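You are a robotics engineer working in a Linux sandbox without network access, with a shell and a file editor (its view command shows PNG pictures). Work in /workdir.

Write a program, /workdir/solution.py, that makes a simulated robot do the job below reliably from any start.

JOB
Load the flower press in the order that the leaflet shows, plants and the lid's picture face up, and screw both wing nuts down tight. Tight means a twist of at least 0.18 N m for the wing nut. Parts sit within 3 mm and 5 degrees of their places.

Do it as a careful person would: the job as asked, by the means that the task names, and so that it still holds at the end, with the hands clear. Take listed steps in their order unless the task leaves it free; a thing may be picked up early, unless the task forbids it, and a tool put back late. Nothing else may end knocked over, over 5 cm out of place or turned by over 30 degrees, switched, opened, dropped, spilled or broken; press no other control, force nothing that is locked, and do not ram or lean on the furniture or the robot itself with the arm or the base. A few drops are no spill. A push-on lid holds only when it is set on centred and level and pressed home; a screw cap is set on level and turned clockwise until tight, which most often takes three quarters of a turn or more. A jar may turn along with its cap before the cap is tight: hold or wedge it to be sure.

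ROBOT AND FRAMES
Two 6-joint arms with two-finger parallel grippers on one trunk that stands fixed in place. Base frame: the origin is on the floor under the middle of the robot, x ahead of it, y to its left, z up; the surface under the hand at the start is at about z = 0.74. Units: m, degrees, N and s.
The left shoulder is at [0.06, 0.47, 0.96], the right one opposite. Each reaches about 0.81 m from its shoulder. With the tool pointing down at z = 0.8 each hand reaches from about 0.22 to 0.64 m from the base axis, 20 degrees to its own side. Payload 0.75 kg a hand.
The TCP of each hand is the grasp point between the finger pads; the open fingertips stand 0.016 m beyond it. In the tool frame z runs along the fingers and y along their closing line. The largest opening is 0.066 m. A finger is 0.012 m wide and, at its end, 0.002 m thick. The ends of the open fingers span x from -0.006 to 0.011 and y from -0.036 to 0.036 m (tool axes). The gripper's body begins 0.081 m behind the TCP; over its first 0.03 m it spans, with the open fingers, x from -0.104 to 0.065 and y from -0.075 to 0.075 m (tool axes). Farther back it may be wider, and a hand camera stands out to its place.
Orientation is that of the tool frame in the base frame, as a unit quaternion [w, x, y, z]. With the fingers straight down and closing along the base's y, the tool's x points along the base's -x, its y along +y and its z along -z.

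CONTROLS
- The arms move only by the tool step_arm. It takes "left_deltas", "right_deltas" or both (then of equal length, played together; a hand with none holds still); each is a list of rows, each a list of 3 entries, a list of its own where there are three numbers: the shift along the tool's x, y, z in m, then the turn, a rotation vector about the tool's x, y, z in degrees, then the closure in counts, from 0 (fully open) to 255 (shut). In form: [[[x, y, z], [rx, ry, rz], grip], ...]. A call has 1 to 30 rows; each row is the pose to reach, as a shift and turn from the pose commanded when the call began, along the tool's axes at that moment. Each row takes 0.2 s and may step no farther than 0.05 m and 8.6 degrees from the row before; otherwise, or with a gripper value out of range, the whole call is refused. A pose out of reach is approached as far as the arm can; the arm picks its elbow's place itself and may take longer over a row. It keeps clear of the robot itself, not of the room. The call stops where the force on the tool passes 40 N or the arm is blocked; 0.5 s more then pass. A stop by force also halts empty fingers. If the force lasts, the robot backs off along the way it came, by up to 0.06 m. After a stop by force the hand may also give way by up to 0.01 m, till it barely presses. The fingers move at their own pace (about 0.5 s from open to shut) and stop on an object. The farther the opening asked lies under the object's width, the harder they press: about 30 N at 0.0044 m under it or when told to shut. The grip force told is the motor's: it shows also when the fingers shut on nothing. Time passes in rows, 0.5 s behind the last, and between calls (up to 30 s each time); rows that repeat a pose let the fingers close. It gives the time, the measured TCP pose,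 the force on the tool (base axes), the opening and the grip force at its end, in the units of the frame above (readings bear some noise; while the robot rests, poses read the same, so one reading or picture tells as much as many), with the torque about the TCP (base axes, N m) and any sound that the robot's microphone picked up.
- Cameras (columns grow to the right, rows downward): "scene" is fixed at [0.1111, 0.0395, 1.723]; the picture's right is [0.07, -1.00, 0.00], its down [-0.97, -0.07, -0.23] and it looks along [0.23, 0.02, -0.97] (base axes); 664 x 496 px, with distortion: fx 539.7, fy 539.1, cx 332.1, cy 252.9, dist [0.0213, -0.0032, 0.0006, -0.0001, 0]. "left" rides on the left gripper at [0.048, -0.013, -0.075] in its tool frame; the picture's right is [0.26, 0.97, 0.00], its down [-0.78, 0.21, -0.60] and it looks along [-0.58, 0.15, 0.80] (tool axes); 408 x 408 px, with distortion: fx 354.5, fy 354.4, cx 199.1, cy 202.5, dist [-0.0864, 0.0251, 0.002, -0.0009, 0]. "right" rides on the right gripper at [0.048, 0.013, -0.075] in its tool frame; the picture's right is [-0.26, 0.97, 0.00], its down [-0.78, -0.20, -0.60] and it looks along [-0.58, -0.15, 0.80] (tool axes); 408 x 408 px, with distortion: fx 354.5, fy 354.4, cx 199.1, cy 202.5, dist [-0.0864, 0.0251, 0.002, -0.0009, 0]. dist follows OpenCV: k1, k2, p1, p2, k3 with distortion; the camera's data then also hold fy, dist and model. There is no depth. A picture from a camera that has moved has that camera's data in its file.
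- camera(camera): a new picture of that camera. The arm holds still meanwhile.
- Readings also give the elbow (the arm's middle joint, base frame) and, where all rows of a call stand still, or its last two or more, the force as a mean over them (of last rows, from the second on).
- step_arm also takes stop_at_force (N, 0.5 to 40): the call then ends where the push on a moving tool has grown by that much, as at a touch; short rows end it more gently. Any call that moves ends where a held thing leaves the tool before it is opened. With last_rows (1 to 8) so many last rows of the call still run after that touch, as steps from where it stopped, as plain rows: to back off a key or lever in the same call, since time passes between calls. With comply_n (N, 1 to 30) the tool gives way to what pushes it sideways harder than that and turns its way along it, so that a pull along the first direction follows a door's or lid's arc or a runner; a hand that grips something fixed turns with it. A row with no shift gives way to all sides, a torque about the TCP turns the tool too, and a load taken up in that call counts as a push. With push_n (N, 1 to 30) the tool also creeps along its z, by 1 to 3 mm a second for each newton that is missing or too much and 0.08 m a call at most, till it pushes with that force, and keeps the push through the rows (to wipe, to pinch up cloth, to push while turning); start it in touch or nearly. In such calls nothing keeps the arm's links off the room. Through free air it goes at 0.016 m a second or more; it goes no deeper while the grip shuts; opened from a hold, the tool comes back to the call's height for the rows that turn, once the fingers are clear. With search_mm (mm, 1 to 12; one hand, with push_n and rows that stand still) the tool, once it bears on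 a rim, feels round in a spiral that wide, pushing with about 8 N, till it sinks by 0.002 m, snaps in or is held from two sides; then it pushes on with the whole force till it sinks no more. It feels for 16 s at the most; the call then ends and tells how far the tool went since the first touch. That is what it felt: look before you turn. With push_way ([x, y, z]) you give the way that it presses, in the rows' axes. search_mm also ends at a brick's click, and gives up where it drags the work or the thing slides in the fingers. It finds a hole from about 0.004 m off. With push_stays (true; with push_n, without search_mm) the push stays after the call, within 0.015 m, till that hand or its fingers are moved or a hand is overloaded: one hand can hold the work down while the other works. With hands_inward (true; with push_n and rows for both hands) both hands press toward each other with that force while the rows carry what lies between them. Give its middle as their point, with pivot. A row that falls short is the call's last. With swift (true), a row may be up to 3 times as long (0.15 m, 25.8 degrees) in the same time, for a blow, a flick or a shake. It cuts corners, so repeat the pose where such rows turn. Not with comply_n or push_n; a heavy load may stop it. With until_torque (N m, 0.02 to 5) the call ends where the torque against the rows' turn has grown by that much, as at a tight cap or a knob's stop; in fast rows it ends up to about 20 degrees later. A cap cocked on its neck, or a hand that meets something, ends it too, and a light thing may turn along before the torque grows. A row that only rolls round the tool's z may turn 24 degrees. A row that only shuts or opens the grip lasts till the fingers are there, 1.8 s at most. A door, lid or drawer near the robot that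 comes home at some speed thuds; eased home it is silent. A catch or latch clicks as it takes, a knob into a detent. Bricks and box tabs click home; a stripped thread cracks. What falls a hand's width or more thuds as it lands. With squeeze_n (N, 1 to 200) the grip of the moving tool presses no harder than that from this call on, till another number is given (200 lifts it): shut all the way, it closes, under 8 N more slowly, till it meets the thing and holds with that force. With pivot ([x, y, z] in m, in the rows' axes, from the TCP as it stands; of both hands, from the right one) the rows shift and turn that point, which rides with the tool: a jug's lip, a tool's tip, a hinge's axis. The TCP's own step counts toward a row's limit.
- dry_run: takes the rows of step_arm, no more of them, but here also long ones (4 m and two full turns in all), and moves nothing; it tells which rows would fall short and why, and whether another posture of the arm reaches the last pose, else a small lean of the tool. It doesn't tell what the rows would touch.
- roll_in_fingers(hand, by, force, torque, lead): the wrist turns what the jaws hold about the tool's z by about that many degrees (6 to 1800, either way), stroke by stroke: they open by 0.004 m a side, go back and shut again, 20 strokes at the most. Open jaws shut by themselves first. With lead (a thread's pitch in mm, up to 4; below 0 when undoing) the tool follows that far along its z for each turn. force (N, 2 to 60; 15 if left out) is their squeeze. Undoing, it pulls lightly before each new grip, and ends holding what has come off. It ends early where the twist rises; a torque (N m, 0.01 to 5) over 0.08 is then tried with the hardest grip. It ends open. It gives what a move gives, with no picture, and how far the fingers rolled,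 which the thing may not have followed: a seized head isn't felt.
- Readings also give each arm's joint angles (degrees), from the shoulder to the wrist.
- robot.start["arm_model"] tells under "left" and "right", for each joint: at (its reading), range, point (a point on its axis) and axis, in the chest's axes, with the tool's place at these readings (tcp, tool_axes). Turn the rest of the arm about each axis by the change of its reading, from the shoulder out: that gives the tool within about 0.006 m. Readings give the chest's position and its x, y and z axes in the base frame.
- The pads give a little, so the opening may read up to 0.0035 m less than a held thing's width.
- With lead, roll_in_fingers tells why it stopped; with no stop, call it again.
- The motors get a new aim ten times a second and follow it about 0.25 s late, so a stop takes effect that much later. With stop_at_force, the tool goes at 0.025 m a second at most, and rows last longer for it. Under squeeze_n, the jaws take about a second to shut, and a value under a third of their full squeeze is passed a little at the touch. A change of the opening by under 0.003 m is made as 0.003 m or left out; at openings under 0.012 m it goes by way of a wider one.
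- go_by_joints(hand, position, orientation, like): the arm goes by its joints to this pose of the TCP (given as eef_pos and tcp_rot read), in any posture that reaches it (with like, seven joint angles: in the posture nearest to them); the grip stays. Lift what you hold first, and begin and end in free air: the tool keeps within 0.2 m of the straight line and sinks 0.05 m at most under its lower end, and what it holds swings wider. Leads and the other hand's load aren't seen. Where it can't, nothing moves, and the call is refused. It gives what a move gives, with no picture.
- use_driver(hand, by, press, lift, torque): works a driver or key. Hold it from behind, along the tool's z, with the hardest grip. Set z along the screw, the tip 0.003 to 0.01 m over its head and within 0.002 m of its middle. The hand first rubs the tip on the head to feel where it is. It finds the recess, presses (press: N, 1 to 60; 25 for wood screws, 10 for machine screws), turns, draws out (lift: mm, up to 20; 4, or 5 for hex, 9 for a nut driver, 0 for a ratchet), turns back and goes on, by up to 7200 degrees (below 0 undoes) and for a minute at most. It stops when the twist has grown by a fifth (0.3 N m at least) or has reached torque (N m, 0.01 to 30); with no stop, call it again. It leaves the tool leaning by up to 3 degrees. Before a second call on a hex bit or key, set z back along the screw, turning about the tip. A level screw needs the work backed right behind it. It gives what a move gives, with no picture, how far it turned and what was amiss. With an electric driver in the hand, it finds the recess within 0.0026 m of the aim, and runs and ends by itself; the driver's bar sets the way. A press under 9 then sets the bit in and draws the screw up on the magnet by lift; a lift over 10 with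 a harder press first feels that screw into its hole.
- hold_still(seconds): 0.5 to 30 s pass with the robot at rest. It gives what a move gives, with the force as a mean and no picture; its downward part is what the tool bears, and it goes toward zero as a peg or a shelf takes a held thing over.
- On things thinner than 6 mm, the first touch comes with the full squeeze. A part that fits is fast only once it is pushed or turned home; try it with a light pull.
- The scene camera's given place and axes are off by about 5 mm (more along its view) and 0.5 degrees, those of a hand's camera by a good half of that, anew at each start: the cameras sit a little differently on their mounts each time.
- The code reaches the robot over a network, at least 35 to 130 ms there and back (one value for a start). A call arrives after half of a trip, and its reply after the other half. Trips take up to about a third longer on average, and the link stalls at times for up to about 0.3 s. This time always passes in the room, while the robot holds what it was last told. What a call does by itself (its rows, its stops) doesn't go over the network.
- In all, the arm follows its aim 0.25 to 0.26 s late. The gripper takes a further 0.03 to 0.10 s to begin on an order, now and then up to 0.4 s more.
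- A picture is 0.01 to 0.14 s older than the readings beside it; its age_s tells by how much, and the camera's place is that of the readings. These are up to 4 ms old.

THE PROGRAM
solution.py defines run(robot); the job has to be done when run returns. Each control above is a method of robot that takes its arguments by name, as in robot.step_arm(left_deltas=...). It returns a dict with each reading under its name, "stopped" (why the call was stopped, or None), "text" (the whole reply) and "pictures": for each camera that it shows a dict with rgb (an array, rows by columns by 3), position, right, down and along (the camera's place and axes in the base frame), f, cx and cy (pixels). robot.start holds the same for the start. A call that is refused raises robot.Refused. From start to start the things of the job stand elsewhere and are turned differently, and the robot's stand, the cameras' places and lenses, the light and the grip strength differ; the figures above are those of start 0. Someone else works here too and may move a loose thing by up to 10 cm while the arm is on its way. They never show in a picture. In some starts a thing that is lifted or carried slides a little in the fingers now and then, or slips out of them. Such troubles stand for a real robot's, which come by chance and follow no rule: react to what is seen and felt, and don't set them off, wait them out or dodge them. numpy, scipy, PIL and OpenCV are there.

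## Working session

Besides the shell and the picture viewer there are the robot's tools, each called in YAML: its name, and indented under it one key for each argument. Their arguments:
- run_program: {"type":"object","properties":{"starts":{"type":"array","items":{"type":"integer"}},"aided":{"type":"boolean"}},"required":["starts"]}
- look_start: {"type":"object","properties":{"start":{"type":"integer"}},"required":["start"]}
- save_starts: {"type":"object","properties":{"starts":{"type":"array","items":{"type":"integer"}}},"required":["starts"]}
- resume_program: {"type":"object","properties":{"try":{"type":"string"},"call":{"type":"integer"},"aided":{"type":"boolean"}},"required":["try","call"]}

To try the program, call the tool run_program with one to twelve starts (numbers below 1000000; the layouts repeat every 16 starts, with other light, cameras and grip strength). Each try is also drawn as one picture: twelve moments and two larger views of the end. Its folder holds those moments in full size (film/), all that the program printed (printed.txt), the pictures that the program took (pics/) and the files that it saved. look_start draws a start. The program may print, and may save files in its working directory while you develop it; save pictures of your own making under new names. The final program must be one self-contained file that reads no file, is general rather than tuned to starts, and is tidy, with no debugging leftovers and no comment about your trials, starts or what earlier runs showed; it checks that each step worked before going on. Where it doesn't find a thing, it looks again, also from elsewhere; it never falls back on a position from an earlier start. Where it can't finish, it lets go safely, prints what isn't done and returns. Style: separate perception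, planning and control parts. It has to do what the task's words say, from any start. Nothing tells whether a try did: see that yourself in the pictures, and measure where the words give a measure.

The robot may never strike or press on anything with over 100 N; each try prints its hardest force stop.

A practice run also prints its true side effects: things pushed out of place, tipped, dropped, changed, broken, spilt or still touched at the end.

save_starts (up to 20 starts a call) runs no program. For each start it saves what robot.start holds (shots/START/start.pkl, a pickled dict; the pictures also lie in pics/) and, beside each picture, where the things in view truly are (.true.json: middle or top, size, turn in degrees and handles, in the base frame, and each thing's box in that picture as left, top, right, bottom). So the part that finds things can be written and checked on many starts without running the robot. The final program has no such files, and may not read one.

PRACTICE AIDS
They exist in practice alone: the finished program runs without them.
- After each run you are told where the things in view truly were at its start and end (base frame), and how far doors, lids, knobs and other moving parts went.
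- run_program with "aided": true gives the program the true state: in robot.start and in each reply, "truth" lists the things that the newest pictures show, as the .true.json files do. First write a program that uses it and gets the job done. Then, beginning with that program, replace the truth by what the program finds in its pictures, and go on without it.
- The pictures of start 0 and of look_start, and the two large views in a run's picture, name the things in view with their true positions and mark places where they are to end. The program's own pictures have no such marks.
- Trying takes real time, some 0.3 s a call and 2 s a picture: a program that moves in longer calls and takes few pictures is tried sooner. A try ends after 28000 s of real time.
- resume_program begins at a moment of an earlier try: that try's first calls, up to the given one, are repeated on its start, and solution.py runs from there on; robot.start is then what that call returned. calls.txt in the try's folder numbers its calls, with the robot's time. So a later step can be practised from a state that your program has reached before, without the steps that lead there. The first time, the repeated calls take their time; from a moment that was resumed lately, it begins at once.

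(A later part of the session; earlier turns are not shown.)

```bash
cd /workdir; cat src/40_scene.py src/50_plan.py
```

```text
# ======================================================================================================
# Perception III: the scene as a whole
# ======================================================================================================

SEATED = spread((0.6, 0.6, 0.2), (0.1, 0.1, 0.4))  # the play of a plate on the stack


class Scene:
    """The robot's hands and cameras, the kit, and the plates and nuts, all in one belief."""

    def __init__(self, start):
        self.belief, self.rng = Belief(), np.random.default_rng(0)
        self.hands = {}
        self.cameras = {"scene": Thing(self.belief, picture_pose(start["pictures"]["scene"]), spread(8, 0.6))}
        for side in SIDES:
            kinematics = Kinematics(start["arm_model"][side], np.array(start["chest position"]))
            self.hands[side] = Hand(self.belief, kinematics, kinematics.read(start, side))
            self.cameras[side] = self._hand_camera(side, start)
        self.board, self.base, self.fixtures, self.pieces = None, None, [], []
        self.stack, self.tight = [], []

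    def _hand_camera(self, side, start):
        """A hand's camera, placed in the tool frame by where it sees its own fingers."""
        camera = Thing(self.belief, CAMERA_MOUNTS[side], spread((2.2, 1.6, 4), 0.3))
        fingers = Thing(self.belief, np.eye(4), shape=Fingers(side, start[side + "_finger_gap"]))
        fit = Fit(View(start["pictures"][side], camera), [fingers], list, (25, 15, 8, 4, 3, 2, 2))
        fit.keep() if fit.share()[0] > 0.4 else fit.undo()
        camera.holder = self.hands[side]
        return camera

    def kit(self):
        """The kit's frame: the place of the base on the board."""
        return self.board.pose() @ inverse(BOARD_PLACE)

    def loose(self, *kinds):
        return [thing for thing in self.pieces if thing.kind in kinds and not thing.holder]

    def held(self, side):
        return [thing for thing in self.pieces if thing.holder is self.hands[side]]

    def mounted(self):
        return [thing for thing in self.pieces if thing.kind == "nut" and thing.holder is self.base]

    def press(self):
        return [self.base] + self.stack + self.mounted()

    def top(self):
        return (self.stack or [self.base])[-1]

    def marks(self):
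        """What the press is known by: its base, and its top plate unless that is a card, which looks like the base."""
        return [self.base] + [plate for plate in self.stack[-1:] if plate.kind != "card"]

    def stack_height(self):
        return sum(plate.shape.thickness for plate in self.stack)

    def nut_on(self, bolt):
        """The nut that sits on a bolt, or None."""
        return next((nut for nut in self.mounted() if nut.local()[0, 3] * HOLES[bolt, 0] > 0), None)

    def slabs(self, ignore=()):
        return [(thing.shape, thing.pose()) for thing in self.fixtures + self.pieces
                if thing.kind != "nut" and not thing.carried() and thing not in ignore]

    def screens(self, hands=True):
        """Everything that can hide something, with its owner."""
        things = [thing for thing in self.fixtures + self.pieces if thing is not self.board]
        return ([(thing, part) for thing in things for part in thing.parts()]
                + [(None, part) for hand in self.hands.values() if hands for part in hand.parts()])

    def sight(self, view):
        leaflet = [(LEAFLET, self.kit())] if self.board else []
        return Sight(view, leaflet + [part for hand in self.hands.values() for part in hand.parts()])

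    def vague(self, camera):
        return np.sqrt(np.diag(self.belief.doubt(camera))[3:].max()) > 0.5 * DEG

    def register(self, view, without=()):
        """Correct the belief by a picture. Gives the fit, or None where the picture agrees too little with it.

        A plate or nut that is not where it was believed to be is left out, so that it misleads nothing else.
        """
        unseen = set(self.stack).difference(self.marks()).union(without)
        things = [thing for thing in self.fixtures + self.pieces if thing not in unseen]
        landmarks = [thing for thing in things if thing.kind not in ("rest", "nut") and not thing.carried()]
        near = view.camera.pose()[2, 3] < TABLE_Z + 0.2
        reaches = (14, 8, 5, 3, 2) if near else (8, 5, 3, 2, 1.5)
        for search in [True] if self.vague(view.camera) else [False, True]:
            guess = search_camera(view, landmarks, self.rng) if search else None
            fit = Fit(view, things, self.screens, reaches, guess)
            lost = [thing for thing in things if thing in self.pieces + [self.base]
                    and fit.support[thing][0] < 0.3 * fit.support[thing][1] - 3]
            if 0 < len(lost) <= 3:
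                fit.undo()
                fit = Fit(view, [thing for thing in things if thing not in lost], self.screens, reaches, guess)
            share, count = fit.share()
            if share > 0.45 and count > 25:
                fit.keep()
                return fit
            fit.undo()
        return None

    def find_kit(self, view):
        """Look for the board with the base on it. Tells whether it was found."""
        sights, area = [self.sight(view)], grid((0.1, 0.9), (-0.6, 0.7), 0.005, BASE_Z)
        pose = scan(sights, PATTERNS["kit"], area, np.arange(-135, -44, 3) * DEG, 1)[0]
        pose, match = seek(sights, PATTERNS["kit"], pose, spread((4, 4, 0), (0, 0, 1.5)), self.rng)
        if match < 0.35:
            return False
        self.board = Thing(self.belief, pose @ BOARD_PLACE, spread((20, 20, 0), (0, 0, 3)), shape=BOARD, kind="board")
        on_board = inverse(BOARD_PLACE)
        self.base = Thing(self.belief, on_board, spread((0.2, 0.2, 0.05), (0.02, 0.02, 0.1)), self.board, BASE, "base")
        self.fixtures = [self.board, self.base]
        self.fixtures += [Thing(self.belief, on_board @ place, None, self.board, REST, "rest") for place in REST_PLACES]
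        Fit(sights[0].view, self.fixtures[:2], self.screens, (4, 3, 2))
        for thing in self.fixtures[:2]:
            thing.anchor, self.belief.mean[thing.own] = thing.local(), 0
        return True

    def _area(self):
        middle = self.board.pose()[:2, 3]
        return grid(middle[0] + np.array([-0.3, 0.3]), middle[1] + np.array([-0.42, 0.42]), 0.004, REST_Z + 0.003)

    def _add(self, kind, pose, deviations):
        self.pieces.append(Thing(self.belief, pose, deviations, shape=PLATES.get(kind, NUT), kind=kind))
        return self.pieces[-1]

    def _fit_to(self, sights, things):
        """Fit the outlines of some slabs to sights. Gives the share of them that was found, the ends counting half."""
        counts = np.array([[0, 1], [0, 1]])
        for sight in sights if things else ():
            screens = [(None, part) for part in sight.screens]
            fit = Fit(sight.view, things, lambda: screens + self.screens(hands=False), (4, 3, 2, 1.5))
            fit.keep()
            for edges in fit.edges:
                long = np.isin(edges.edge, (1, 3))
                counts += [(fit.agreeing[edges.thing][part].sum(), part.sum()) for part in (long, ~long)]
        return np.mean(counts[:, 0] / counts[:, 1])

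    def find_press(self, sights):
        """Put the press where its outline fits the sights best. Tells whether it is seen."""
        def state():
            return self.belief.mean.copy(), self.belief.covariance.copy(), self.base.anchor

        before, best = state(), (0.55, state(), False)
        for pose in self._press_guesses(sights):
            self.move_press(pose, 2)
            best = max(best, (self._fit_to(sights, self.marks()), state(), True), key=lambda entry: entry[0])
            self.belief.mean, self.belief.covariance, self.base.anchor = copy.deepcopy(before)
            if best[0] > 0.8:
                break
        _, (self.belief.mean, self.belief.covariance, self.base.anchor), seen = best
        return seen

    def _press_guesses(self, sights):
        """Poses that the press may have: the one it had, then those that the colours of its top speak for."""
        was, top = self.base.pose(), self.marks()[-1]
        pattern, start = PATTERNS[top.kind], top.pose()
        yield was
        for reach in (1, 4):
            yield seek(sights, pattern, start, reach * spread((10, 10, 0), (0, 0, 7)), self.rng)[0] @ inverse(start) @ was
        for pose in scan(sights, pattern, self._area(), heading(start) + np.arange(-88, 89, 8) * DEG, 4):
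            pose[2, 3] = start[2, 3]
            yield seek(sights, pattern, pose, spread((8, 8, 0), (0, 0, 5)), self.rng)[0] @ inverse(start) @ was

    def move_press(self, pose, doubt):
        """Take the press as standing on the board at about this pose, within a doubt in millimetres."""
        level = shift(*pose[:2, 3], BASE_Z) @ turn(z=heading(pose))
        self.base.put(level, spread((doubt, doubt, 0.05), (0.02, 0.02, 0.7 * doubt)), self.board)

    def find_plates(self, sights):
        """Find afresh the plates that are not yet counted to the stack; first the lid, which may cover others."""
        self.pieces = [thing for thing in self.pieces if thing in self.stack or thing.kind == "nut"]
        wanted = LEAFLET_ORDER[len(self.stack):]
        for kind in dict.fromkeys(reversed(wanted)):
            found = sorted(self._candidates(sights, kind, wanted.count(kind) + 1), key=lambda entry: -entry[0])
            self.pieces += [plate for _, plate in found[:wanted.count(kind)]]
        self._fit_to(sights, self.loose(*PLATES))
        for plate in self.loose(*PLATES):
            self._settle(plate)

    def _candidates(self, sights, kind, count):
        """Plates of a kind that both colours and edges speak for, each with its merit."""
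        shape, guesses = PLATES[kind], []
        seat = self.base.pose() @ shift(z=self.stack_height() + shape.thickness)
        for pose in scan(sights, PATTERNS[kind], self._area(), np.arange(0, 360, 8) * DEG, count):
            over_press = np.linalg.norm((pose - seat)[:2, 3]) < 0.04
            pose[2, 3] = seat[2, 3] + 0.010 if over_press else REST_Z + shape.thickness
            pose, match = seek(sights, PATTERNS[kind], pose, spread((5, 5, 16 if over_press else 6), 5), self.rng)
            backward = kind != "fern" and pose[:3, 0] @ seat[:3, 0] < 0
            guesses.append((pose @ turn(z=np.pi * backward), spread(3, 3), match, over_press))
        if kind == LEAFLET_ORDER[len(self.stack)]:
            guesses.append((seat, SEATED, rating(sights, PATTERNS[kind], seat[None])[0], True))
        found, best_over_press = [], []
        for pose, deviations, match, over_press in guesses:
            if match > 0.45 and not (over_press and kind == self.top().kind):
                plate = Thing(self.belief, pose, deviations, shape=shape, kind=kind)
                share = self._fit_to(sights, [plate])
                underside = apply(raised(plate.pose(), -shape.thickness), shape.border)
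                sunk = (floor(self.slabs(self.loose(*PLATES)), underside) - underside[:, 2]).max()
                if share > (0.6 if over_press else 0.4) and sunk < (0.003 if over_press else 0.010):
                    (best_over_press if over_press else found).append((match + share - 0.3 * over_press, plate))
        return found + sorted(best_over_press, key=lambda entry: entry[0])[-1:]

    def find_resting_plates(self, sight):
        """Find the plates that lie squarely on rests. One sight is enough for that, as their height is known."""
        for place in REST_PLACES:
            options = [(kind, self.kit() @ place @ shift(z=PLATES[kind].thickness)) for kind in PLATES]
            found = [(kind, *seek([sight], PATTERNS[kind], pose, spread((4, 4, 0), (0, 0, 3)), self.rng))
                     for kind, pose in options]
            kind, pose, match = max(found, key=lambda entry: entry[2])
            if match > 0.65:
                self._add(kind, pose, spread((5, 5, 0.3), (0.3, 0.2, 2)))

    def _settle(self, plate):
        """A plate that is seen to lie about level on the table, the board or a rest, does so exactly."""
        pose = plate.pose()
        under = floor(self.slabs(self.pieces), apply(pose, np.r_[plate.shape.border, ring(0.005, 4)])).max()
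        height = under + plate.shape.thickness
        if abs(pose[2, 3] - height) < 2.5 * MM and slant(pose) < 3.5 * DEG and under < REST_Z + MM:
            plate.put(shift(*pose[:2, 3], height) @ turn(z=heading(pose)), spread((2, 2, 0.4), (0.3, 0.2, 1)))
        else:
            plate.put(pose, spread(2, (3, 3, 1.5)))

    def seat(self, plate):
        """Count a plate to the stack if it is the next one and lies flat on the stack. Tells whether it does."""
        local, height = inverse(self.base.pose()) @ plate.pose(), self.stack_height() + plate.shape.thickness
        place = shift(z=height) @ turn(z=np.pi * (local[0, 0] < 0))
        seated = (plate.kind == LEAFLET_ORDER[len(self.stack)]
                  and np.abs(apply(local, HOLES) - apply(place, HOLES)).max() < 2.5 * MM)
        if seated:
            pose = self.base.pose() @ shift(*local[:2, 3], height) @ turn(z=heading(local))
            plate.put(pose, SEATED, self.base)
            self.stack.append(plate)
        return seated

    def find_nuts(self, sights):
        """Find afresh, and roughly, the nuts that are not yet tight."""
        self.pieces = [thing for thing in self.pieces if thing.kind != "nut" or thing in self.tight]
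        area = self._area()
        area[..., 2] = floor(self.slabs(), area.reshape(-1, 3)).reshape(area.shape[:2]) + 0.008
        found = [find_nut(sights, spot, self.rng) for spot in red_spots(sights, area)[:4]]
        for pose, match in sorted(found, key=lambda entry: -entry[1]):
            others = [thing.pose()[:3, 3] for thing in self.pieces if thing.kind == "nut"]
            if match > 0.35 and len(others) < 2 and all(np.linalg.norm(pose[:3, 3] - other) > 0.025 for other in others):
                self._add("nut", pose, spread(3, 15))

    def examine_nut(self, nut, sights):
        """Find from close sights just how a nut lies or stands. One that stands on a bolt belongs to the press."""
        pose, match = find_nut(sights, apply(nut.pose(), NUT.middle), self.rng)
        if match < 0.55:
            raise Trouble("a nut is not where it was")
        nut.put(pose, spread(1.2, 4))
        bolts = np.linalg.norm((apply(self.base.pose(), HOLES) - pose[:3, 3])[:, :2], axis=1)
        under = floor(self.slabs(), pose[None, :3, 3])[0]
        if slant(pose) < 15 * DEG and bolts.min() < 3 * MM:
            self.mount(nut, bolts.argmin(), pose)
        elif slant(pose) < 15 * DEG and abs(pose[2, 3] - under) < 2.5 * MM:
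            nut.put(shift(*pose[:2, 3], under) @ turn(z=heading(pose)), spread((1, 1, 0.2), (0.3, 0.3, 3)))

    def mount(self, nut, bolt, pose):
        """Take a nut as standing on a bolt, with about the height and heading of a pose."""
        local = inverse(self.base.pose()) @ pose
        height = np.clip(local[2, 3], self.stack_height(), BOLT_Z - BASE_Z)
        nut.put(self.base.pose() @ shift(*HOLES[bolt, :2], height) @ turn(z=heading(local)),
                spread((0.4, 0.4, 0.6), (0.6, 0.6, 4)), self.base)

    def follow(self, views, doubts):
        """Correct the poses of things that may have moved by these doubts; search for those that fit no picture."""
        for thing, deviations in doubts.items():
            thing.loosen(deviations)
        before = {thing: thing.local() for thing in doubts}
        lost = self._unconfirmed(doubts, views)
        for thing in lost:
            start = thing.holder.pose() @ before[thing] if thing.holder else before[thing]
            if not self._search(thing, start, [self.sight(view) for view in views]):
                raise Trouble("the %s is not where it was" % thing.kind)
        if lost:
            self._unconfirmed(lost, views)

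    def _unconfirmed(self, things, views):
        """Register pictures, and give the things that some of them miss and none of them shows."""
        fits, lost = [self.register(view) for view in views], []
        for thing in things:
            shown = self.marks() + self.mounted() if thing is self.base else [thing]
            verdicts = [fit.verdict(part) if fit else False for fit in fits for part in shown]
            if False in verdicts and True not in verdicts:
                lost.append(thing)
        return lost

    def _search(self, thing, start, sights):
        """Search for a thing near a pose. Tells whether it was found."""
        if thing is self.base:
            return self.find_press(sights)
        wide = spread(5, 10) if thing.carried() else spread((5, 5, 0.5), (1, 1, 6))
        if thing.kind == "nut":
            guesses = [start] + list(scattered(np.tile(start, (200, 1, 1)), np.diag(1.5 * wide), self.rng))
            pose, match = seek_nut(sights, guesses, 0.5 * wide, self.rng)
        else:
            pose, match = seek(sights, PATTERNS[thing.kind], start, wide, self.rng)
        if match > 0.55:
            thing.put(pose, 0.3 * wide, thing.holder)
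        return match > 0.55


# ======================================================================================================
# Planning I: room to move, ways through it and places to look from
# ======================================================================================================

TRUNK_SKIN = skin(TRUNK)


class Room:
    """What one arm has to keep clear of, as things stand. The other arm may be given a planned posture."""

    def __init__(self, scene, side, ignore=(), other_q=None, other_arm=True):
        self.scene, self.side, self.hand, self.ignore = scene, side, scene.hands[side], ignore
        self.load = [(solid, thing.local()) for thing in scene.held(side) for solid in thing.shape.solids]
        other = scene.hands[OTHER[side]]
        self.other = other.parts(other_q) if other_arm else []
        self.other += [(solid, other.pose(other_q) @ thing.local())
                       for thing in scene.held(OTHER[side]) for solid in thing.shape.solids if other_arm]
        self.other_skin = skin(self.other) if other_arm else np.array([[0, 0, 9.0]])
        things = [thing for thing in scene.fixtures + scene.pieces if not thing.carried() and thing not in ignore]
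        self.points = [np.array([[0, 0, 9.0]])]
        self.points += [apply(thing.pose(), thing.shape.rim) for thing in things if thing.kind != "board"]
        self.solids = [part for thing in things for part in thing.parts()]
        self.slabs = scene.slabs(ignore)
        self.leaflet = [(LEAFLET, scene.kit())] if scene.board else []
        if scene.base in things:
            self.points.append(skin([(bolt, scene.base.pose()) for bolt in BOLTS]))
        self.points = np.vstack(self.points)

    def near_work(self, parts):
        """The gap between some parts and the table with what lies on it."""
        corners = np.vstack([apply(pose, solid.corners) for solid, pose in parts])
        return min(corners[:, 2].min() - TABLE_Z, clearance(self.solids, corners), clearance(parts, self.points))

    def fits(self, q, gap, fingers=MM):
        """Whether the hand can work at a posture: the fingers close to things, all else well clear."""
        parts = self.hand.parts(q, gap)
        return (self.near_trunk(q) > 0 and self.near_work(parts[:2]) > fingers and self.near_work(parts[2:]) > 0.006
                and self.near_rest(parts) > 0)

    def near_trunk(self, q):
        """The room that is left between the gripper and the robot's own trunk, as the robot reckons it."""
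        parts = gripper_parts(self.hand.kinematics.forward(q), OPEN_GAP)
        return min(clearance(TRUNK, skin(parts)), clearance(parts, TRUNK_SKIN)) - 0.008

    def near_rest(self, parts):
        """The room that is left beyond a safe distance from the leaflet and the other arm."""
        points = skin(parts)
        gap = min(clearance(parts, self.other_skin), clearance(self.other, points)) - 0.02
        return min(gap, clearance(self.leaflet, points) - 0.005)

    def gap(self, q):
        tool = self.hand.pose(q)
        parts = self.hand.parts(q) + [(solid, tool @ pose) for solid, pose in self.load]
        return min(self.near_work(parts), self.near_rest(parts), self.near_trunk(q))

    def straight(self, start, end):
        """The least gap on the way between two postures, along which all joints turn evenly."""
        count = int(np.abs(end - start).max() / (4 * DEG)) + 3
        return min(self.gap(q) for q in between(start, end, np.linspace(0, 1, count)[1:]))

    def route(self, goal, margin=0.02):
        """Postures to pass on the way to a goal, the goal included."""
        start, kinematics = self.hand.q, self.hand.kinematics
        margin = min(margin, self.gap(start) - MM, self.gap(goal) - MM)
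        if self.straight(start, goal) > margin:
            return [goal]
        for attempt in range(60):
            stops = []
            for q in (start, goal):
                tool = self.hand.pose(q)
                inward = unit((kinematics.shoulder - tool[:3, 3]) * [1, 1, 0])
                size = 0.05 + 0.004 * attempt
                away = size * (UP * self.scene.rng.uniform(0.4, 1) + inward * self.scene.rng.uniform(0.1, 1))
                stops.append(self.hand.posture(frame(origin=away + self.scene.rng.normal(0, size / 5, 3)) @ tool))
            if all(q is not None for q in stops):
                way = [start] + stops + [goal]
                if all(self.straight(a, b) > margin for a, b in zip(way, way[1:])):
                    return way[1:]
        raise Trouble("no free way for the %s arm" % self.side)


def camera_poses(target, distances, elevations):
    """Poses of an upright or rolled camera that looks at a target."""
    for distance, elevation, azimuth, roll in itertools.product(distances, elevations, range(-160, 161, 20),
                                                                (0, -45, 45)):
        yield (frame(origin=target) @ turn(z=azimuth * DEG) @ turn(y=(90 + elevation) * DEG)
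               @ turn(z=(roll - 90) * DEG) @ shift(z=-distance))


def viewpoint(room, points, distances, elevations, liking=None):
    """A posture from which the hand's camera sees as many of the points as it can."""
    hand, mount = room.hand, room.scene.cameras[room.side].local()
    options = []
    for camera in camera_poses(points.mean(0), distances, elevations):
        tool = camera @ inverse(mount)
        q = hand.posture(tool, margin=1.0)
        if q is not None:
            local = apply(inverse(camera), points)
            seen = np.all(np.abs(local[:, :2]) < 0.54 * local[:, 2:], 1)
            seen &= ~hidden(room.other + gripper_parts(tool, hand.gap)[:2], camera[:3, 3], points, 3 * MM)
            cost = np.linalg.norm(camera[:3, 3] - points.mean(0)) + 0.03 * np.linalg.norm(q - hand.q)
            options.append((seen.mean() - cost + (liking(camera) if liking else 0), q))
    for _, q in sorted(options, key=lambda option: -option[0]):
        if room.gap(q) > 0.018:
            return q
    return None


def survey_views(scene, side, scatter):
    """What a hand looks at in a survey, from what distances and elevations: its own half, the other, the middle."""
    own = -1 if side == "left" else 1
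    views = [((0.13 * own, -0.05), (0.17, 0.17), (0.40, 0.45), (55, 65, 75)),
             ((-0.10 * own, -0.06), (0.15, 0.16), (0.40, 0.46, 0.52), (45, 55, 65)),
             ((0, -0.01), (0.11, 0.10), (0.28, 0.33), (50, 62))]
    for middle, size, distances, elevations in views:
        points = grid((-1, 1), (-1, 1), 0.5).reshape(-1, 3) * [*size, 0] + [*middle + scene.rng.normal(0, scatter, 2), 0]
        yield apply(scene.kit(), points), distances, elevations


def watching_view(thing, pose):
    """What the other hand looks at while a thing is put on the bolts, and from what distances and elevations."""
    if thing.kind == "nut":
        return pose[:3, 3] + np.r_[ring(0.02, 8, 0.03), ring(0.02, 8)], (0.2, 0.25, 0.3, 0.36, 0.42), (25, 35, 45)
    base = shift(*pose[:2, 3], BASE_Z) @ turn(z=heading(pose))
    return np.r_[apply(pose, thing.shape.points), apply(base, BASE.points)], (0.24, 0.29, 0.34, 0.4), (35, 45, 58)


def parking_posture(scene, side):
    """A posture away from the work, in which the arm hides least of it from the scene camera."""
    hand, sign = scene.hands[side], 1 if side == "left" else -1
    middle = scene.board.pose()[:2, 3] if scene.board else WORK_MIDDLE
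    work = grid((-0.2, 0.2), (-0.3, 0.3), 0.05, BOARD_Z).reshape(-1, 3) + [*middle, 0]
    tools = [shift(0.22, 0.47 * sign, 1.0) @ DOWN, shift(0.05, 0.22 * sign, 1.0) @ turn(z=-sign * np.pi / 2) @ DOWN]
    postures = [hand.kinematics.posture(tool) for tool in tools]
    hides = [hidden(hand.parts(q), scene.cameras["scene"].anchor[:3, 3], work).mean() for q in postures]
    return postures[int(hides[1] < hides[0] - 0.04)]
```

```bash
cd /workdir; cat src/55_plan_plates.py src/57_plan_nuts.py
```

```text
# ======================================================================================================
# Planning II: which plate to move, where to, and how to hold it
# ======================================================================================================

UNLOADABLE = 50.0  # the cost of a place from which no hand can load a plate


class Grip:
    """A way to hold a thing: the hand, the tool's pose in the thing's frame, where the thing is to go, its width."""

    def __init__(self, side, tool, goal=None, width=PLATE_WIDTH, cost=0.0):
        self.side, self.tool, self.goal, self.width, self.cost = side, tool, goal, width, cost


@functools.lru_cache(None)
def plate_grips(shape, care):
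    """Tool poses across a plate's width, each with its cost, the cheapest first.

    A lean or a place off the middle gives reach, and costs the more, the more care the plate needs at its goal.
    """
    thick, grips = shape.thickness > 0.008, []
    depths = [(0.010, 0), (0.007, 1), (0.004, 4)] if thick else [
        (shape.thickness + extra, cost) for extra, cost in ((0.004, 0), (0.002, 1.5), (-0.0002, 5))]
    for lean, offset, half_turn, (depth, cost) in itertools.product(range(-56, 57, 8), range(-75, 76, 15),
                                                                    (0, np.pi), depths):
        tip = shift(offset * MM, 0, 0.0058 * abs(np.sin(lean * DEG)) - depth)
        grips.append((cost + care * ((lean / 28) ** 2 + (offset / (22 if thick else 45)) ** 2),
                      tip @ turn(y=lean * DEG) @ turn(z=half_turn) @ DOWN @ frame(origin=-FINGERTIP)))
    return sorted(grips, key=lambda grip: grip[0])


def working_postures(hand, tool, height=0.05):
    """The postures at a pose and above it, or None if one of them is out of reach."""
    low = hand.posture(tool, margin=0.6)
    high = None if low is None else hand.posture(raised(tool, height), margin=0.0)
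    return None if high is None else (low, high)


def plan_carry(scene, plate, goals, start=None, ignore=(), care=1.0):
    """The best grip with which one hand takes a plate to one of the goals, or None. Each goal comes with a cost."""
    best, least, start = None, np.inf, plate.pose() if start is None else start
    rooms = [Room(scene, side, ignore=[plate, *ignore], other_arm=False) for side in SIDES]
    for (cost, tool), room in itertools.product(plate_grips(plate.shape, care), rooms):
        if not goals or cost + min(extra for extra, _ in goals) > least:
            break
        picking, strain = working_postures(room.hand, start @ tool), room.hand.kinematics.strain
        on_surface = plate.kind != "lid" and apply(tool, FINGERTIP)[2] > -plate.shape.thickness
        placings = [(working_postures(room.hand, raised(goal @ tool, 0.004)), goal, cost + extra)
                    for extra, goal in goals if picking and cost + extra < least]
        placings = [(total + 0.5 * strain(picking[0]) + (0.5 + care) * strain(placing[0]), placing[0], goal)
                    for placing, goal, total in placings if placing]
        placings = sorted((entry for entry in placings if entry[0] < least), key=lambda entry: entry[0])
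        if placings and room.fits(picking[0], OPEN_GAP, -0.7 * MM if on_surface else MM) \
                and room.fits(picking[1], OPEN_GAP):
            for total, q, goal in placings:
                if total < least and room.fits(q, OPEN_GAP, 0):
                    best, least = Grip(room.side, tool, goal, cost=total), total
    return best


def plan_load(scene, plate, start=None):
    """The grip that takes a plate onto the stack. Blotters keep their direction; cards and the lid have none."""
    seat = scene.base.pose() @ shift(z=scene.stack_height() + plate.shape.thickness)
    return plan_carry(scene, plate, [(0, seat)] + [(0, seat @ turn(z=np.pi))] * (plate.kind in ("card", "lid")), start)


def intruders(scene, shape, pose, margin=0.0):
    """The loose things that stand over the top face of a slab or a margin around it, the highest first."""
    found = []
    for thing in scene.loose("nut", *PLATES):
        points = apply(inverse(pose) @ thing.pose(), thing.shape.rim)
        over = np.all(np.abs(points[:, :2]) < np.array([shape.length, shape.width]) / 2 + margin, 1)
        if np.any(points[over, 2] > MM):
            found.append(thing)
    return sorted(found, key=lambda thing: -thing.pose()[2, 3])


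def on_rest(scene, plate):
    """Whether a plate lies squarely on one of the rests."""
    offs = [inverse(scene.kit() @ place) @ plate.pose() for place in REST_PLACES]
    return any(np.abs(off[:2, 3]).max() < 0.012 and abs(off[0, 0]) > np.cos(8 * DEG)
               and abs(off[2, 3] - plate.shape.thickness) < 1.5 * MM for off in offs)


def lay_bys(scene, plate):
    """Free level poses in which a plate can wait, each with its cost.

    They lie on a rest or across two; the lid, which is thick enough to be taken from there, may lie on the table.
    """
    places = [(0, place) for place in REST_PLACES] + [(0.5, shift(0, *place[1:3, 3])) for place in REST_PLACES[:3]]
    places += [(1.5, shift(x, y, TABLE_Z - BASE_Z) @ turn(z=np.pi / 2))
               for x in (-0.29, 0.29) for y in (-0.11, -0.03) if plate.kind == "lid"]
    all_seen = len(scene.loose(*PLATES)) + len(scene.stack) == len(LEAFLET_ORDER)
    for cost, place in places:
        spot = scene.kit() @ place
        there = np.linalg.norm((spot - plate.pose())[:2, 3]) < 0.01 and slant(plate.pose()) < DEG
        press = apply(inverse(spot) @ scene.base.pose(), BASE.rim)
        taken = set(intruders(scene, plate.shape, raised(spot, -0.012), 0.008)) - ({plate} if all_seen else set())
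        if not (there or taken or np.all(np.abs(press[:, :2]) < (0.095, 0.042), 1).any()):
            yield cost, spot @ shift(z=plate.shape.thickness)


def plan_put_aside(scene, plate):
    """The grip that takes a plate to a lay-by, or None. Its cost includes that of loading the plate from there."""
    goals = []
    for (cost, pose), half_turn in itertools.product(lay_bys(scene, plate), (0, np.pi)):
        onward = plan_load(scene, plate, pose @ turn(z=half_turn))
        goals.append((cost + (onward.cost if onward else UNLOADABLE), pose @ turn(z=half_turn)))
    return plan_carry(scene, plate, goals, care=0.4)


# ======================================================================================================
# Planning III: how to stand a nut up, which hand turns it, and where the press stands for that
# ======================================================================================================

WINGS_WIDTH, HUB_WIDTH, LEEWAY = 0.040, 0.012, 0.010
TURNING_REACH = 0.575  # up to here, seen from above, a hand works well straight down
FINGER_ROOM = np.array([(x, y, 0) for x in (-0.031, 0.031) for y in (-0.011, 0, 0.011)])  # around an upright nut
LANE = 0.030  # so far the press can slide toward either row of rests


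def pad_margin(points):
    """How far points of the tool frame lie inside the rim of the finger pads."""
    back = FINGERTIP[2] - points[..., 2]
    return np.minimum(back, 0.00575 + 0.18 * back - np.abs(points[..., 0] - FINGERTIP[0]))


def tool_axes(closing, lean):
    along = rotation(closing * lean) @ unit(closing * closing[2] - UP)
    return np.c_[np.cross(closing, along), closing, along]


def tip_grip(room, pose, axes):
    """A tool pose that closes on both wing tips of a nut, as well inside the pads as the floor lets it."""
    tips, across = apply(pose, NUT.TIPS), unit(np.cross(axes[:, 1], UP))
    down = unit(axes[:, 1] * axes[2, 1] - UP)
    offsets = np.array([a * across + d * down for a in range(-8, 9) for d in np.arange(0, 9, 0.25)]) * MM
    origins = tips.mean(0) - axes @ FINGERTIP + offsets
    ends = [(x, side * (WINGS_WIDTH / 2 + y), 0.016) for x in (-0.002, 0.0095) for side in (-1, 1)
            for y in (0, LEEWAY / 2 + 0.002)]
    corners = (origins[:, None] + ends @ axes.T).reshape(-1, 3)
    clear = (corners[:, 2] - floor(room.slabs, corners, MM)).reshape(len(origins), -1).min(1) > 0.3 * MM
    margins = np.where(clear, pad_margin((tips - origins[:, None]) @ axes).min(1), -1)
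    best = (np.minimum(margins, 0.0055) - 0.01 * np.linalg.norm(offsets, axis=1)).argmax()
    return frame(axes, origins[best]), margins[best]


def workable(room, tool, width):
    """The cost of working at a tool pose with the fingers a little wider than this, or None if that cannot be."""
    postures = working_postures(room.hand, tool, 0.04)
    if postures and room.fits(postures[0], width + LEEWAY, 0.1 * MM) and room.fits(postures[1], width + LEEWAY):
        return 0.5 * room.hand.kinematics.strain(postures[0]) + (slant(tool @ DOWN) / (35 * DEG)) ** 2
    return None


def wing_grips(room, pose):
    """Workable grips on a nut's wing tips."""
    grips, wings = [], pose[:3, 0]
    slope = np.arcsin(wings[2])
    slopes = {slope - np.clip(slope, -ease, ease) for ease in (0, 7 * DEG, 14 * DEG)} if abs(slope) > 4 * DEG else {0}
    for sign, lean in itertools.product((1, -1), range(-54, 55, 6)):
        closings = [sign * (np.cos(s) * unit(wings * [1, 1, 0]) + np.sin(s) * UP) for s in slopes]
        tool, margin = max((tip_grip(room, pose, tool_axes(c, lean * DEG)) for c in closings), key=lambda g: g[1])
        cost = workable(room, tool, WINGS_WIDTH) if margin > -0.3 * MM else None
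        if cost is not None:
            grips.append(Grip(room.side, inverse(pose) @ tool, None, WINGS_WIDTH, cost + 2 / (1 + margin / MM)))
    return grips


def hub_grips(room, pose):
    """Workable grips on a nut's hub: on its flanks if it stands; if it lies, on its two ends above the wings."""
    standing = slant(pose) < 10 * DEG
    closing, width = (pose[:3, 1], HUB_WIDTH + 0.004) if standing else (pose[:3, 2], HUB_WIDTH)
    grips = []
    for sign, lean in itertools.product((1, -1), range(-40, 41, 10)) if abs(closing[2]) < 0.55 else ():
        axes = tool_axes(sign * closing, lean * DEG)
        fingertip = apply(pose, (0, 0, HUB_WIDTH / 2)) + (0.001 if standing else -0.003) * axes[:, 2]
        tool = frame(axes, fingertip - axes @ FINGERTIP)
        cost = workable(room, tool, width)
        if cost is not None and (standing or abs(axes[:, 0] @ pose[:3, 1]) < 0.35):
            grips.append(Grip(room.side, inverse(pose) @ tool, None, width, cost + 4))
    return grips


def free_spots(room):
    """Level places, beside the lane of the press, where a nut has room around it."""
    others = [thing.pose()[:3, 3] for thing in room.scene.loose("nut") if thing not in room.ignore]
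    spots = []
    for x, y in itertools.product((-0.2, -0.14, -0.085, 0, 0.085, 0.14, 0.2), (-0.21, -0.175, -0.131, -0.087)):
        around = apply(room.scene.kit(), np.r_[[[x, y, 0]], ring(0.0125, 8) + [x, y, 0]])
        heights = floor(room.slabs, around)
        level = np.ptp(heights) < 0.5 * MM and heights[0] < REST_Z + 0.5 * MM
        if level and floor(room.slabs, around, 0.008).max() < heights[0] + 0.5 * MM:
            spot = np.r_[around[0, :2], heights[0]]
            if all(np.linalg.norm(other - spot) > 0.06 for other in others):
                spots.append(spot)
    return spots


def resting_on(spot, attitude):
    """The pose of a nut in this attitude that just touches the floor, with its middle over a spot."""
    middle = attitude[:3, :3] @ NUT.middle
    return frame(attitude[:3, :3], spot - [middle[0], middle[1], apply(attitude, NUT.corners)[:, 2].min()])


def upright_goals(room, turner, most):
    """Upright poses for a nut, each with its cost; best are those in reach of the hand that is to turn it.

    A nut that leans a little drops onto its foot, so leans of up to most degrees are allowed.
    """
    goals = []
    for spot in free_spots(room):
        reach, narrow = room.scene.hands[turner].distance(spot), spot[2] > BOARD_Z + MM
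        cost = 2 * abs(reach - 0.42) + (3 + 20 * (reach - TURNING_REACH)) * (reach > TURNING_REACH - 0.015)
        for yaw in np.arange(0, 360, 15) * DEG:
            if floor(room.slabs, spot + apply(turn(z=yaw), FINGER_ROOM)).max() < spot[2] + 3 * MM:
                goals += [(cost + (lean / (8 if narrow else 12)) ** 2 + narrow,
                           resting_on(spot, turn(z=yaw) @ turn(x=lean * DEG))) for lean in range(-most, most + 1, 7)]
    return goals


def lying_goals(room, turner):
    """Poses of a nut lying on its hub, each with its cost; best point their wings to the hand that is to turn it."""
    goals, hand = [], room.scene.hands[turner]
    for spot, yaw in itertools.product(free_spots(room), range(0, 360, 30)):
        pose = resting_on(spot, turn(z=yaw * DEG) @ turn(x=90 * DEG))
        toward = pose[:3, 2] @ unit((hand.kinematics.shoulder - spot) * [1, 1, 0])
        if spot[2] < BOARD_Z + MM:
            goals.append((6 * abs(hand.distance(spot) - 0.48) + 1 - toward, pose))
    return goals


def set_downs(room, grips, goals):
    """For each goal that can be reached, the cheapest of some grips on a nut with that goal; the cheapest first."""
    costs, poses = np.array([cost for cost, _ in goals]), np.array([pose for _, pose in goals]).reshape(-1, 4, 4)
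    palm, arm, pairs = np.vstack([solid.corners for solid in PALM]), room.hand.kinematics, []
    for grip in grips:
        tools = poses @ grip.tool
        corners = palm @ tools[:, :3, :3].transpose(0, 2, 1) + tools[:, None, :3, 3]
        wrists = tools[:, :3, :3] @ arm.wrist_in_tool + tools[:, :3, 3]
        hopeful = ((corners[..., 2].min(1) > TABLE_Z + 0.005) & (TRUNK[0][0].distance(corners).min(1) > 0)
                   & (np.linalg.norm(wrists - arm.shoulder, axis=1) < arm.upper + arm.fore))
        leans = np.arccos(np.clip(-tools[:, 2, 2], -1, 1))
        pairs += [(grip.cost + costs[i] + (leans[i] / (35 * DEG)) ** 2, grip, i) for i in np.flatnonzero(hopeful)]
    reached = set()
    for cost, grip, i in sorted(pairs, key=lambda pair: pair[0]):
        tool = raised(poses[i] @ grip.tool, MM)
        if i not in reached and room.hand.posture(tool, margin=1.0) is not None \
                and workable(room, tool, grip.width) is not None:
            reached.add(i)
            yield Grip(room.side, grip.tool, poses[i], grip.width, cost)


def plan_nut_move(scene, nut, turner):
    """The next pick and place on the way to having a nut upright for the hand that is to turn it, or None.

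    A nut that cannot be stood up well from where it lies is first laid where, and how, it can.
    """
    rooms = [Room(scene, side, ignore=[nut], other_arm=False) for side in SIDES]

    def moves(pose, goals):
        return heapq.merge(*[set_downs(room, wing_grips(room, pose) + hub_grips(room, pose), goals) for room in rooms],
                           key=lambda grip: grip.cost)

    upright = upright_goals(rooms[0], turner, 21)
    direct = next(moves(nut.pose(), upright), None)
    for grip in () if direct else itertools.islice(moves(nut.pose(), lying_goals(rooms[0], turner)), 30):
        spot = np.r_[apply(grip.goal, NUT.middle)[:2], apply(grip.goal, NUT.corners)[:, 2].min()]
        at_rest = [resting_on(spot, frame(grip.goal[:3, :3]) @ turn(x=6 * DEG) @ turn(z=roll * DEG)) for roll in (11, -11)]
        if all(next(moves(pose, upright), None) for pose in at_rest):
            return grip
    return direct or next(moves(nut.pose(), upright_goals(rooms[0], turner, 28)), None)


def turning_grips(side):
    """The two grips from straight above on the wing tips of an upright nut."""
    return [Grip(side, shift(z=0.005) @ turn(z=yaw) @ DOWN @ frame(origin=-FINGERTIP), width=WINGS_WIDTH)
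            for yaw in (np.pi / 2, -np.pi / 2)]


def plan_nut_pick(scene, nut, side):
    """The grip with which a hand takes a loose nut to a bolt; None unless it stands upright beside the lane."""
    room, pose = Room(scene, side, ignore=[nut], other_arm=False), nut.pose()
    if slant(pose) > 6 * DEG or abs(apply(inverse(scene.kit()), pose[:3, 3])[1]) < 0.075:
        return None
    costs = [(workable(room, pose @ grip.tool, grip.width), grip) for grip in turning_grips(side)]
    return min((entry for entry in costs if entry[0] is not None), key=lambda entry: entry[0], default=(0, None))[1]


def match_nuts(scene, sides):
    """Loose nuts for these hands to turn, one each: ready ones if there are any, else the nearest."""
    def cost(nuts):
        return sum(scene.hands[side].distance(nut.pose()[:3, 3]) + (not plan_nut_pick(scene, nut, side))
                   for side, nut in zip(sides, nuts))

    return min(itertools.permutations(scene.loose("nut"), len(sides)), key=cost)


def plan_nut_start(scene, nut, bolt, side):
    """The pose of a held nut on a bolt's tip, in the base's frame, at which the wrist is wound well back."""
    def cost(place):
        q = scene.hands[side].posture(scene.base.pose() @ place @ inverse(nut.local()))
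        return np.inf if q is None else abs(q[5] - 135 * DEG)

    return min((shift(*HOLES[bolt, :2], BOLT_Z - BASE_Z) @ turn(z=yaw * DEG) for yaw in range(0, 360, 10)), key=cost)


def plan_wound_grip(scene, nut, side):
    """The grip on a nut that leaves the wrist the longer stroke."""
    def roll(grip):
        q = scene.hands[side].posture(nut.pose() @ grip.tool)
        return -np.inf if q is None else q[5]

    return max(turning_grips(side), key=roll)


def bolt_reach(scene, bolt, side, base):
    return scene.hands[side].distance(apply(base, HOLES[bolt]))


def plan_turning(scene):
    """For each bolt the hand that turns its nut, and the place in the kit's frame where the press stands meanwhile."""
    places = sorted((shift(x, y) for x in np.arange(-13, 14) * 0.01 for y in (0, -LANE / 2, -LANE)),
                    key=lambda place: np.linalg.norm(place[:3, 3]))

    def excess(bolt, side, place):
        slid = place is not places[0]
        return max(bolt_reach(scene, bolt, side, scene.kit() @ place) - TURNING_REACH + 0.015 * slid, 0)

    def cost(bolts, side, place):
        return np.linalg.norm(place[:3, 3]) + 20 * sum(excess(bolt, side, place) for bolt in bolts)

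    options = list(itertools.product(SIDES, places))
    apart = [min(options, key=lambda option: cost([bolt], *option)) for bolt in (0, 1)]
    return [min(options, key=lambda option: cost([0, 1], *option))] * 2 if apart[0][0] == apart[1][0] else apart


def plan_slide(scene, goal):
    """A grip on the lid that slides the press toward a pose, as far as one hand can, or None."""
    lid, start = scene.stack[-1], scene.base.pose()
    for share in (1, 0.5):
        end = nudged(start, twist_to(goal, start) * [share, share, 0, 0, 0, 1])
        grip = plan_carry(scene, lid, [(0, end @ lid.local())], ignore=[scene.base] + scene.stack)
        if grip:
            return grip
    return None
```

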